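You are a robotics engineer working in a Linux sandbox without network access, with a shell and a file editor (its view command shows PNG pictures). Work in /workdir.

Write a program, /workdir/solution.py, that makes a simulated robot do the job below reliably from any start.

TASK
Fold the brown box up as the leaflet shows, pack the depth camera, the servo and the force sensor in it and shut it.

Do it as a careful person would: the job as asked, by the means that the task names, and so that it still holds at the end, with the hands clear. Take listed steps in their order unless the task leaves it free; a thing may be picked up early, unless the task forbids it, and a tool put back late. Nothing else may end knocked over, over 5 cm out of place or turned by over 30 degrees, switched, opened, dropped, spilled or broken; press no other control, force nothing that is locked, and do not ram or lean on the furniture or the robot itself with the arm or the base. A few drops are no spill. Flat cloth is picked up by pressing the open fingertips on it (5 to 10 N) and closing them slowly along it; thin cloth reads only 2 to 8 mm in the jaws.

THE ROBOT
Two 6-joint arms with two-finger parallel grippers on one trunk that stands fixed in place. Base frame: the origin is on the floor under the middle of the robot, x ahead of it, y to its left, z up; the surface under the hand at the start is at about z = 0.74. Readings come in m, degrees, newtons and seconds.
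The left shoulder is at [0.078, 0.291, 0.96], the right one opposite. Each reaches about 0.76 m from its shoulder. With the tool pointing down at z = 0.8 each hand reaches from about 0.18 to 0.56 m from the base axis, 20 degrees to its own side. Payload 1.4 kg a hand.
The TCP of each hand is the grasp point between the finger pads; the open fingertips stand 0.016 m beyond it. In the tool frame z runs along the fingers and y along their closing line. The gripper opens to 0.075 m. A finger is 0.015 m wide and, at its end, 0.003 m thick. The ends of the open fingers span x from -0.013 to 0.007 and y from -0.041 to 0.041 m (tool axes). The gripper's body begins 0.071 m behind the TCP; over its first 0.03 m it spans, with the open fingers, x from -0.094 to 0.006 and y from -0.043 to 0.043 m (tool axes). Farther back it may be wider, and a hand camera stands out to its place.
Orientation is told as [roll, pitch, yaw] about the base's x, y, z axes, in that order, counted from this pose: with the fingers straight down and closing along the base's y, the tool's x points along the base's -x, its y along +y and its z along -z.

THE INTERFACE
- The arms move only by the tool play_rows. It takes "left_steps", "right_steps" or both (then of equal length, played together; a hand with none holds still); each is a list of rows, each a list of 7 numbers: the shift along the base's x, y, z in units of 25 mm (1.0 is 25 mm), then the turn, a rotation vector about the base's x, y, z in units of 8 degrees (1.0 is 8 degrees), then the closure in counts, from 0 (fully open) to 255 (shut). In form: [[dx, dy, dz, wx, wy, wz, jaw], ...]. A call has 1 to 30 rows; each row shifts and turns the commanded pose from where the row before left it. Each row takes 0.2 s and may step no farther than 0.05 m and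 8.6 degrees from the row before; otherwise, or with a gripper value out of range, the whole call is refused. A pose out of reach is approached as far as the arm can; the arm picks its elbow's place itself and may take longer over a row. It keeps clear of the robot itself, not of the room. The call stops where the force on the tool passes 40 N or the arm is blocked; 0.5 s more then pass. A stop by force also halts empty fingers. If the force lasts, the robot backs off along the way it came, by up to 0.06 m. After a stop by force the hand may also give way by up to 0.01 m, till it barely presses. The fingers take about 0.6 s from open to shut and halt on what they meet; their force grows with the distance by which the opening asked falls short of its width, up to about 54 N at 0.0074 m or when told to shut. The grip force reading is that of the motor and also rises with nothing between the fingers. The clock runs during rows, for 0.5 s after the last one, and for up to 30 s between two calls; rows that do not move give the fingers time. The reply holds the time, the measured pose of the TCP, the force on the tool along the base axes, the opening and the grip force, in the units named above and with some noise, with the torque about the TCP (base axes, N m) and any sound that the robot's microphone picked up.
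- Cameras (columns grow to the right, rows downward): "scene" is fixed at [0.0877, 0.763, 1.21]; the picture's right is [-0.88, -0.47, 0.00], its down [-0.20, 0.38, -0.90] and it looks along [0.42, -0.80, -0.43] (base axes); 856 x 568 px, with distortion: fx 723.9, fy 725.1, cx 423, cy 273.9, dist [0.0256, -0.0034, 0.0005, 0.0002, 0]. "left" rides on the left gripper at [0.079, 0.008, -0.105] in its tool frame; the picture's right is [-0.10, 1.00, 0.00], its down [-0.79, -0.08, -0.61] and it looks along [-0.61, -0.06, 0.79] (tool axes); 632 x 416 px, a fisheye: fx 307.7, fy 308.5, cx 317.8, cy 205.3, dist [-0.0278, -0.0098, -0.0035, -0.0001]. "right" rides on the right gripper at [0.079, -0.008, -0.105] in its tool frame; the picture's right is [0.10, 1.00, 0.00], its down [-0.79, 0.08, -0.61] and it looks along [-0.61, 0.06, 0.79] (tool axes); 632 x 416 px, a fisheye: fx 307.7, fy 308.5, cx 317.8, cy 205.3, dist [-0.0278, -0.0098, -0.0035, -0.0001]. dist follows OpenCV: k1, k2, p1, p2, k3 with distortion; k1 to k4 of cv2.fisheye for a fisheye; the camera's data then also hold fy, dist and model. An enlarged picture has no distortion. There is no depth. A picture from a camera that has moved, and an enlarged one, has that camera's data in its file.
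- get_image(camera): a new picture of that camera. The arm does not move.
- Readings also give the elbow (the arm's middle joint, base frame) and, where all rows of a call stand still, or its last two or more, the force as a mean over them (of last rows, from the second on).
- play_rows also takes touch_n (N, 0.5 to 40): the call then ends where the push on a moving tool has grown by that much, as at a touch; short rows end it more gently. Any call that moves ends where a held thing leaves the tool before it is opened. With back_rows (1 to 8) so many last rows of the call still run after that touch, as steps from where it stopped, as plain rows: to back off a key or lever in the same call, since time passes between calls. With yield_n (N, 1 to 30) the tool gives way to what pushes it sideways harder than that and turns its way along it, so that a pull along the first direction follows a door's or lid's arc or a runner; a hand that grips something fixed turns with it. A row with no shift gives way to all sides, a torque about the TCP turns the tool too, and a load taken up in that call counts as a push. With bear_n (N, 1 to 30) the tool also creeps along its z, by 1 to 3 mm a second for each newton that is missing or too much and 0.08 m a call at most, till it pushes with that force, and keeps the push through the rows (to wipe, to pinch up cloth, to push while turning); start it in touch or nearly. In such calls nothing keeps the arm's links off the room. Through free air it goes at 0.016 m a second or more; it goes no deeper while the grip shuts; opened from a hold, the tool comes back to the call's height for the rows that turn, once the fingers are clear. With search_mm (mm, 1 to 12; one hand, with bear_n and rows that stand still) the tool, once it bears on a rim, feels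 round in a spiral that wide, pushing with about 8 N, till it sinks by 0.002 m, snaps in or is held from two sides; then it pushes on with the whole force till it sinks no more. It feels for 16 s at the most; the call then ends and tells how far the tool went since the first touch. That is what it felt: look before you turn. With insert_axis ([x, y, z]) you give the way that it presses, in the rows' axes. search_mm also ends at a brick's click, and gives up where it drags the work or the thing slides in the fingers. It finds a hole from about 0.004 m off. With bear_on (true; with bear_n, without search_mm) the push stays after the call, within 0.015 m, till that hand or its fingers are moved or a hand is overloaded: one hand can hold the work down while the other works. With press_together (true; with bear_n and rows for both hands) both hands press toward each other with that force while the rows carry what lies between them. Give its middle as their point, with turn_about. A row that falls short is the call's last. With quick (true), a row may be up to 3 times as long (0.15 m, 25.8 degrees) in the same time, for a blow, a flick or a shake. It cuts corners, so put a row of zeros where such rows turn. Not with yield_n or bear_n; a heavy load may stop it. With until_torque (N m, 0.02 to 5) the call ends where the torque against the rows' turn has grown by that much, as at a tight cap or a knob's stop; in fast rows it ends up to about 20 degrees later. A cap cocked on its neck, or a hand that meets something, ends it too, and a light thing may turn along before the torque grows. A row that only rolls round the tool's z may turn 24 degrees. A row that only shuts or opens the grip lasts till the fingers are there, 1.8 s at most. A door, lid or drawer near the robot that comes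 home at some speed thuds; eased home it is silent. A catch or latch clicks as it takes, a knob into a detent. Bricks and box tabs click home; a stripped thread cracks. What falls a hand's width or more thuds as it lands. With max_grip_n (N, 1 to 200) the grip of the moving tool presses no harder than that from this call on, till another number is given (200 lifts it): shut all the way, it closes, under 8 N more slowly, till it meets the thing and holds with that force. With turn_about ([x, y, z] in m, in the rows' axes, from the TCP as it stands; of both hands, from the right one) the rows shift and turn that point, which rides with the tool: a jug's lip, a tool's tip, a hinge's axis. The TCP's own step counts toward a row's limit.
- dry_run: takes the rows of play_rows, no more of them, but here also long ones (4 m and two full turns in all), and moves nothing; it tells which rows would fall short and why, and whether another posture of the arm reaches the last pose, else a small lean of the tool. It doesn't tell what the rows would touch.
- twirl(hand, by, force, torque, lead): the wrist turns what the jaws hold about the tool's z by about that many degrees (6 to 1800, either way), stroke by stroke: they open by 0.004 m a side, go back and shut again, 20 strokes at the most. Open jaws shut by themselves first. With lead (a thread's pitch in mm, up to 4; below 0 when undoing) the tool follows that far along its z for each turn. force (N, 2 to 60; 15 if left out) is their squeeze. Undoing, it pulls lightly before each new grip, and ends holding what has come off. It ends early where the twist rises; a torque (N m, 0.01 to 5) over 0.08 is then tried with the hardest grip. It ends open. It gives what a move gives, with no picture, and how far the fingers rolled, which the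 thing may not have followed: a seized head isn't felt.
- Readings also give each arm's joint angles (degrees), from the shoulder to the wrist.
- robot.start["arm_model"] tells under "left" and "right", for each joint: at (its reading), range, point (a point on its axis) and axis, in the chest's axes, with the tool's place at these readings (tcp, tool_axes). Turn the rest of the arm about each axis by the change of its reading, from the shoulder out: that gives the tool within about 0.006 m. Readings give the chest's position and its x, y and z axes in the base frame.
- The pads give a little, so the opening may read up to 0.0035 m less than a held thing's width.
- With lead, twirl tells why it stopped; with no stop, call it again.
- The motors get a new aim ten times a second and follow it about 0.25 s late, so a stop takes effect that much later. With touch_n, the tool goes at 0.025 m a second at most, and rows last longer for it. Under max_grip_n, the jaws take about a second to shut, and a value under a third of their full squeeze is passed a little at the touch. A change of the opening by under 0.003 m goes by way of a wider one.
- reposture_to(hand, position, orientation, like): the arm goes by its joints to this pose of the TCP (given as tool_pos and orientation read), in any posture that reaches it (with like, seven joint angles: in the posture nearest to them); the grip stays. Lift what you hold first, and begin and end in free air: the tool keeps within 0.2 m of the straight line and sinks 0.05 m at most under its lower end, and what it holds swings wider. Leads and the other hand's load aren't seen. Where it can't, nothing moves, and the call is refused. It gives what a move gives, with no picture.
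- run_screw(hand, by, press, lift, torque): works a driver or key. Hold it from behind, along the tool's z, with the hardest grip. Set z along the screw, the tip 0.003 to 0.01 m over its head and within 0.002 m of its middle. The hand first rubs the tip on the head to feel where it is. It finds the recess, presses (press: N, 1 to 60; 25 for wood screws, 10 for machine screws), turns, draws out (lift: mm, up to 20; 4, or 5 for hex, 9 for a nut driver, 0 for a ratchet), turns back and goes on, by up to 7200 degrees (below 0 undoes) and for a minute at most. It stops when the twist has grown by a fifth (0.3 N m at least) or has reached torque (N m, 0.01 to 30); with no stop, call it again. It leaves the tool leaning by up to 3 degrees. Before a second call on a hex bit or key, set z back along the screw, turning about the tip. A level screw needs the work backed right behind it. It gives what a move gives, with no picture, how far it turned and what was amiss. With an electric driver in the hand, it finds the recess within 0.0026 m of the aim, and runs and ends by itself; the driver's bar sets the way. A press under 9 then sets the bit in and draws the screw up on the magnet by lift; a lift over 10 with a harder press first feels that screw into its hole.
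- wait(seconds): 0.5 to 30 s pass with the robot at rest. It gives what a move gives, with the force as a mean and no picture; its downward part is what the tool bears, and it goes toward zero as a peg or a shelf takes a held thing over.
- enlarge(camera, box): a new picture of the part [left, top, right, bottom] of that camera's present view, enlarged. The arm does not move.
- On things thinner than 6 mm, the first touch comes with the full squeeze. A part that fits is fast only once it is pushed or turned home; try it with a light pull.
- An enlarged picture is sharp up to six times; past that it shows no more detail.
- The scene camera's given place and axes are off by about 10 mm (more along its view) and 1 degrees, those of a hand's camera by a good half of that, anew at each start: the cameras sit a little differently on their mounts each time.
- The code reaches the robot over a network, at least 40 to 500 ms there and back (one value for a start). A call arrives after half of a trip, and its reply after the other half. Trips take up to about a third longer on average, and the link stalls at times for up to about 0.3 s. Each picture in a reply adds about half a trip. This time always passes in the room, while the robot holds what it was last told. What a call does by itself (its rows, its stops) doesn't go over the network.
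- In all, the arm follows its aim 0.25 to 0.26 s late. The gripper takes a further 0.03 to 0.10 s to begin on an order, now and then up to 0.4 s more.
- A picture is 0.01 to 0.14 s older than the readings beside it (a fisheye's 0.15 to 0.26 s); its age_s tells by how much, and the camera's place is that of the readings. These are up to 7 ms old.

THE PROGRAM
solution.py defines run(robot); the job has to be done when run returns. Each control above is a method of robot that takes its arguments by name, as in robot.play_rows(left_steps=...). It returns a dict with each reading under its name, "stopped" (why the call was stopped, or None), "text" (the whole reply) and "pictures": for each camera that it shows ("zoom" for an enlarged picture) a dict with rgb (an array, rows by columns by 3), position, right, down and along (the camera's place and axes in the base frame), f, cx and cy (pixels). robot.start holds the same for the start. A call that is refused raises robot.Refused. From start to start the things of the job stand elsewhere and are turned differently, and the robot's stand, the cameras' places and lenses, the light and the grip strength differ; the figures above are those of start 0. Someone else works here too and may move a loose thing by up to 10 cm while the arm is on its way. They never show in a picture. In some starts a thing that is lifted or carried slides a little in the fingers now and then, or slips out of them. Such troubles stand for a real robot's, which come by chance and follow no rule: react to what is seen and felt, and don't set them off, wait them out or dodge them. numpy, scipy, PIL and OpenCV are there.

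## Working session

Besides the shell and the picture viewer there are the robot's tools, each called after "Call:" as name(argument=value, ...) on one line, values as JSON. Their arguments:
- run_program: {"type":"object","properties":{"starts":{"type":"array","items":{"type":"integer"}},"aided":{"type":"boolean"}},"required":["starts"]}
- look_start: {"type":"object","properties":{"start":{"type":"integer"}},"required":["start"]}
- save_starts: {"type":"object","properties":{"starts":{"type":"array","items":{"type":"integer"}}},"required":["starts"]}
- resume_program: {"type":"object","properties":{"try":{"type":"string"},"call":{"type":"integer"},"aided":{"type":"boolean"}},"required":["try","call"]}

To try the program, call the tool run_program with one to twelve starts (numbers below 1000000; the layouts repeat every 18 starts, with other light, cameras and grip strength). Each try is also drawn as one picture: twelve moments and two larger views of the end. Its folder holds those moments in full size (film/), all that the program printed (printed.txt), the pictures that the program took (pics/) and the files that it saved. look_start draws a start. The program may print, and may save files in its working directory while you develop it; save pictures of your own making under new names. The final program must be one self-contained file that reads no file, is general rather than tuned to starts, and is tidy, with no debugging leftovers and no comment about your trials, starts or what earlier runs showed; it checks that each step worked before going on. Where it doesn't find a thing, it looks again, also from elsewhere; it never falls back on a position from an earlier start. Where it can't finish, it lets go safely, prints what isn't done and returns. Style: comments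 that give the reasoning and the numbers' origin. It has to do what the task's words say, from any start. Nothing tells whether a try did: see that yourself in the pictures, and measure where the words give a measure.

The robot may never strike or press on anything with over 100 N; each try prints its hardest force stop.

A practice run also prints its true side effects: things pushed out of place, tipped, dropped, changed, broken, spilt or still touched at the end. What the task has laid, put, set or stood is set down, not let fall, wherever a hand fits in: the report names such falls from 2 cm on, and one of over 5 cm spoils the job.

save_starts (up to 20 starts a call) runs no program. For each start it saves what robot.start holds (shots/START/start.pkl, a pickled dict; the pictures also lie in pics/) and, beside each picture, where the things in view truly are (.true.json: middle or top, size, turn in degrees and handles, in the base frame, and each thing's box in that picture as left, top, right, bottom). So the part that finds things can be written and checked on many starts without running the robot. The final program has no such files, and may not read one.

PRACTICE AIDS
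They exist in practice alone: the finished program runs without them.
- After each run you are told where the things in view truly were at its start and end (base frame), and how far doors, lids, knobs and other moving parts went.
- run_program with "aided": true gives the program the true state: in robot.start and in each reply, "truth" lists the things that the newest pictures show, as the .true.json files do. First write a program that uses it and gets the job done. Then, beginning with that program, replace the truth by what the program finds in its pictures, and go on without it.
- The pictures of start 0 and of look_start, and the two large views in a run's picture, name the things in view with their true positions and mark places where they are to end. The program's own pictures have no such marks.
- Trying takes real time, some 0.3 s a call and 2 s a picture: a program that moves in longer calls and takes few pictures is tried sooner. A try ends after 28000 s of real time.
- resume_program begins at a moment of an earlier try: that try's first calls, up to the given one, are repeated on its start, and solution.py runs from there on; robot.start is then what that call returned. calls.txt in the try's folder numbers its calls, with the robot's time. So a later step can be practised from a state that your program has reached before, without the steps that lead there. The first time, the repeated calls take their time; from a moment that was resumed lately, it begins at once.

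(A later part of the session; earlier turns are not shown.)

Call:
run_program(starts=[31], aided=true)

```text
start 31: the program ran to its end; ended at 161 s after 94 calls; force stops 0; side effects: none; picture: runs/066_start31/film.png
truly, at the start (base frame, m): brown box middle [0.408, -0.126, 0.741], turned 169.0 degrees; depth camera middle [0.255, -0.418, 0.75], turned 14.0 degrees; brown box inside top [0.407, -0.127, 0.743], turned 169.0 degrees; servo middle [0.341, 0.161, 0.75], turned 70.0 degrees; force sensor middle [0.22, 0.08, 0.749], turned -134.0 degrees; brown box lid middle [0.373, -0.3, 0.741], turned to -0.0 degrees (shut 90.0, open 0.0); brown box right front ear middle [0.314, -0.011, 0.741], turned to -0.0 degrees (shut 90.0, open 0.0); brown box right lid wing middle [0.271, -0.283, 0.741], turned to 0.0 degrees (shut 90.0, open 0.0); brown box lid flap middle [0.357, -0.381, 0.741], turned to 0.0 degrees (shut 90.0, open 0.0); brown box back wall middle [0.39, -0.216, 0.741], turned to -0.0 degrees (shut 90.0, open 0.0); brown box right side middle [0.296, -0.103, 0.741], turned to 0.0 degrees (shut 90.0, open 0.0); brown box right back ear middle [0.278, -0.193, 0.741], turned to 0.0 degrees (shut 90.0, open 0.0); brown box left lid wing middle [0.474, -0.323, 0.741], turned to 0.0 degrees (shut 90.0, open 0.0); brown box front wall middle [0.425, -0.035, 0.741], turned to -0.0 degrees (shut 90.0, open 0.0); brown box wall top middle [0.43, -0.01, 0.741], turned to -0.0 degrees (shut 90.0, open 0.0); brown box inner wall middle [0.435, 0.015, 0.741], turned to 0.0 degrees (shut 90.0, open 0.0)
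truly, at the end (base frame, m): brown box middle [0.408, -0.126, 0.741], turned 169.0 degrees; depth camera middle [0.255, -0.418, 0.75], turned 14.0 degrees; brown box inside top [0.407, -0.127, 0.743], turned 169.0 degrees; servo middle [0.341, 0.161, 0.75], turned 70.0 degrees; force sensor middle [0.22, 0.08, 0.749], turned -134.0 degrees; brown box lid middle [0.373, -0.3, 0.741], turned to -0.0 degrees (shut 90.0, open 0.0); brown box right front ear middle [0.314, -0.011, 0.741], turned to -0.0 degrees (shut 90.0, open 0.0); brown box right lid wing middle [0.271, -0.283, 0.741], turned to 0.0 degrees (shut 90.0, open 0.0); brown box lid flap middle [0.357, -0.381, 0.741], turned to 0.0 degrees (shut 90.0, open 0.0); brown box back wall middle [0.39, -0.216, 0.741], turned to -0.0 degrees (shut 90.0, open 0.0); brown box right back ear middle [0.278, -0.193, 0.741], turned to 0.0 degrees (shut 90.0, open 0.0); brown box right side middle [0.296, -0.103, 0.741], turned to 0.0 degrees (shut 90.0, open 0.0); brown box left lid wing middle [0.474, -0.323, 0.741], turned to 0.0 degrees (shut 90.0, open 0.0); brown box wall top middle [0.43, -0.01, 0.741], turned to -0.0 degrees (shut 90.0, open 0.0); brown box inner wall middle [0.435, 0.015, 0.741], turned to 0.0 degrees (shut 90.0, open 0.0); brown box front wall middle [0.425, -0.035, 0.741], turned to -0.0 degrees (shut 90.0, open 0.0)
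truly, parts that move: brown box lid turns from 90 (shut) to 0 (open) degrees: -0 at the start, -0 to -0 on the way, -0 at the end; brown box right front ear turns from 90 (shut) to 0 (open) degrees: -0 at the start, -0 to -0 on the way, -0 at the end; brown box right lid wing turns from 90 (shut) to 0 (open) degrees: 0 at the start, 0 to 0 on the way, 0 at the end; brown box lid flap turns from 90 (shut) to 0 (open) degrees: 0 at the start, 0 to 0 on the way, 0 at the end; brown box back wall turns from 90 (shut) to 0 (open) degrees: -0 at the start, -0 to -0 on the way, -0 at the end; brown box right side turns from 90 (shut) to 0 (open) degrees: 0 at the start, 0 to 0 on the way, 0 at the end; brown box right back ear turns from 90 (shut) to 0 (open) degrees: 0 at the start, 0 to 0 on the way, 0 at the end; brown box left lid wing turns from 90 (shut) to 0 (open) degrees: 0 at the start, 0 to 0 on the way, 0 at the end
```

```bash
cd /workdir && cat runs/066*/log.txt
```

```text
const 1.4:+0.0/0 1.3:+0.0/0 1.4:+0.0/0 1.4:+0.0/0 1.4:+0.0/0 1.4:+0.0/0 1.4:+0.0/0 1.3:+0.0/0
0.4 1.6:+0.6/0 1.4:+0.4/0 2.1:-0.4/0 1.6:+0.1/0 1.8:+0.7/0 2.0:+0.2/0 1.4:+0.3/0 1.6:+0.7/0 2.1:-0.1/0 1.8:+0.8/0 1.9:+0.2/0 2.0:-0.5/0 1.9:+0.3/0 1.7:+0.7/0 2.1:-0.1/0 1.8:+0.0/0 1.4:-0.5/0 2.2:-0.1/0 1.7:+1.0/0 1.9:+0.1/0 1.6:+1.0/0 1.6:+0.5/0 1.6:+1.0/0 2.1:+0.5/0
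0.6 1.5:+0.6/0 2.3:+0.3/0 2.1:+0.3/0 1.7:+0.6/0 2.1:-0.3/0 2.2:-0.1/0 1.4:-0.2/0 1.8:+0.0/0 2.2:+0.1/0 2.2:+0.4/0 2.3:+0.3/0 2.1:+0.5/0 1.5:+0.6/0 1.9:-0.0/0 1.8:+0.4/0 1.6:+0.7/0
1.0 2.1:+0.6/0 2.0:+0.2/0 2.5:+0.3/0 1.8:+0.0/0 1.9:-0.1/0 1.7:+0.9/0 2.1:-0.2/0 1.5:-0.1/0 2.2:+0.6/0 2.1:+0.6/0 2.1:+0.4/0 1.9:+0.3/0
still .4 1.5:-0.5/0 1.9:-0.0/0 1.4:+0.2/0 1.6:+0.8/0 2.0:-0.0/0 1.6:-0.2/0 1.9:+0.0/0 1.4:-0.5/0
one row 1.5 1.3:+0.2/0 1.3:+0.3/0 1.3:+0.1/0 1.3:+0.4/0 1.3:+0.4/0 1.3:-0.3/0 1.3:-0.4/0 1.3:+0.1/0 1.3:-0.1/0 1.2:+0.1/0 1.4:+0.5/0 1.3:-0.2/0 1.3:+0.0/0 1.3:-0.2/0
```

```bash
cd /workdir && wc -l src/*.py && ls
```

```text
   170 src/a_geom.py
   145 src/b_box.py
   289 src/c_track.py
   125 src/d_room.py
   198 src/e_arm.py
   134 src/f_plan.py
   250 src/g_work.py
   221 src/h_carry.py
   554 src/i_job.py
  2086 total
bt
cal11.pkl
cal2.pkl
cal6.pkl
cam.py
ct
dev.py
ed.py
fake.py
flatfit.py
kin.py
lay.py
lg
log.txt
mk.py
mont.py
off.py
old
pics
prim.py
prim2.py
r2.py
r2a.py
r2c.py
r2d.py
rall.py
rb.py
runs
rv.py
s1.py
shots
sm
solution.py
src
start0
t10.py
t11.py
t12.py
t2.py
t4.py
t7.py
t8.py
t9.py
uses
v
x
```

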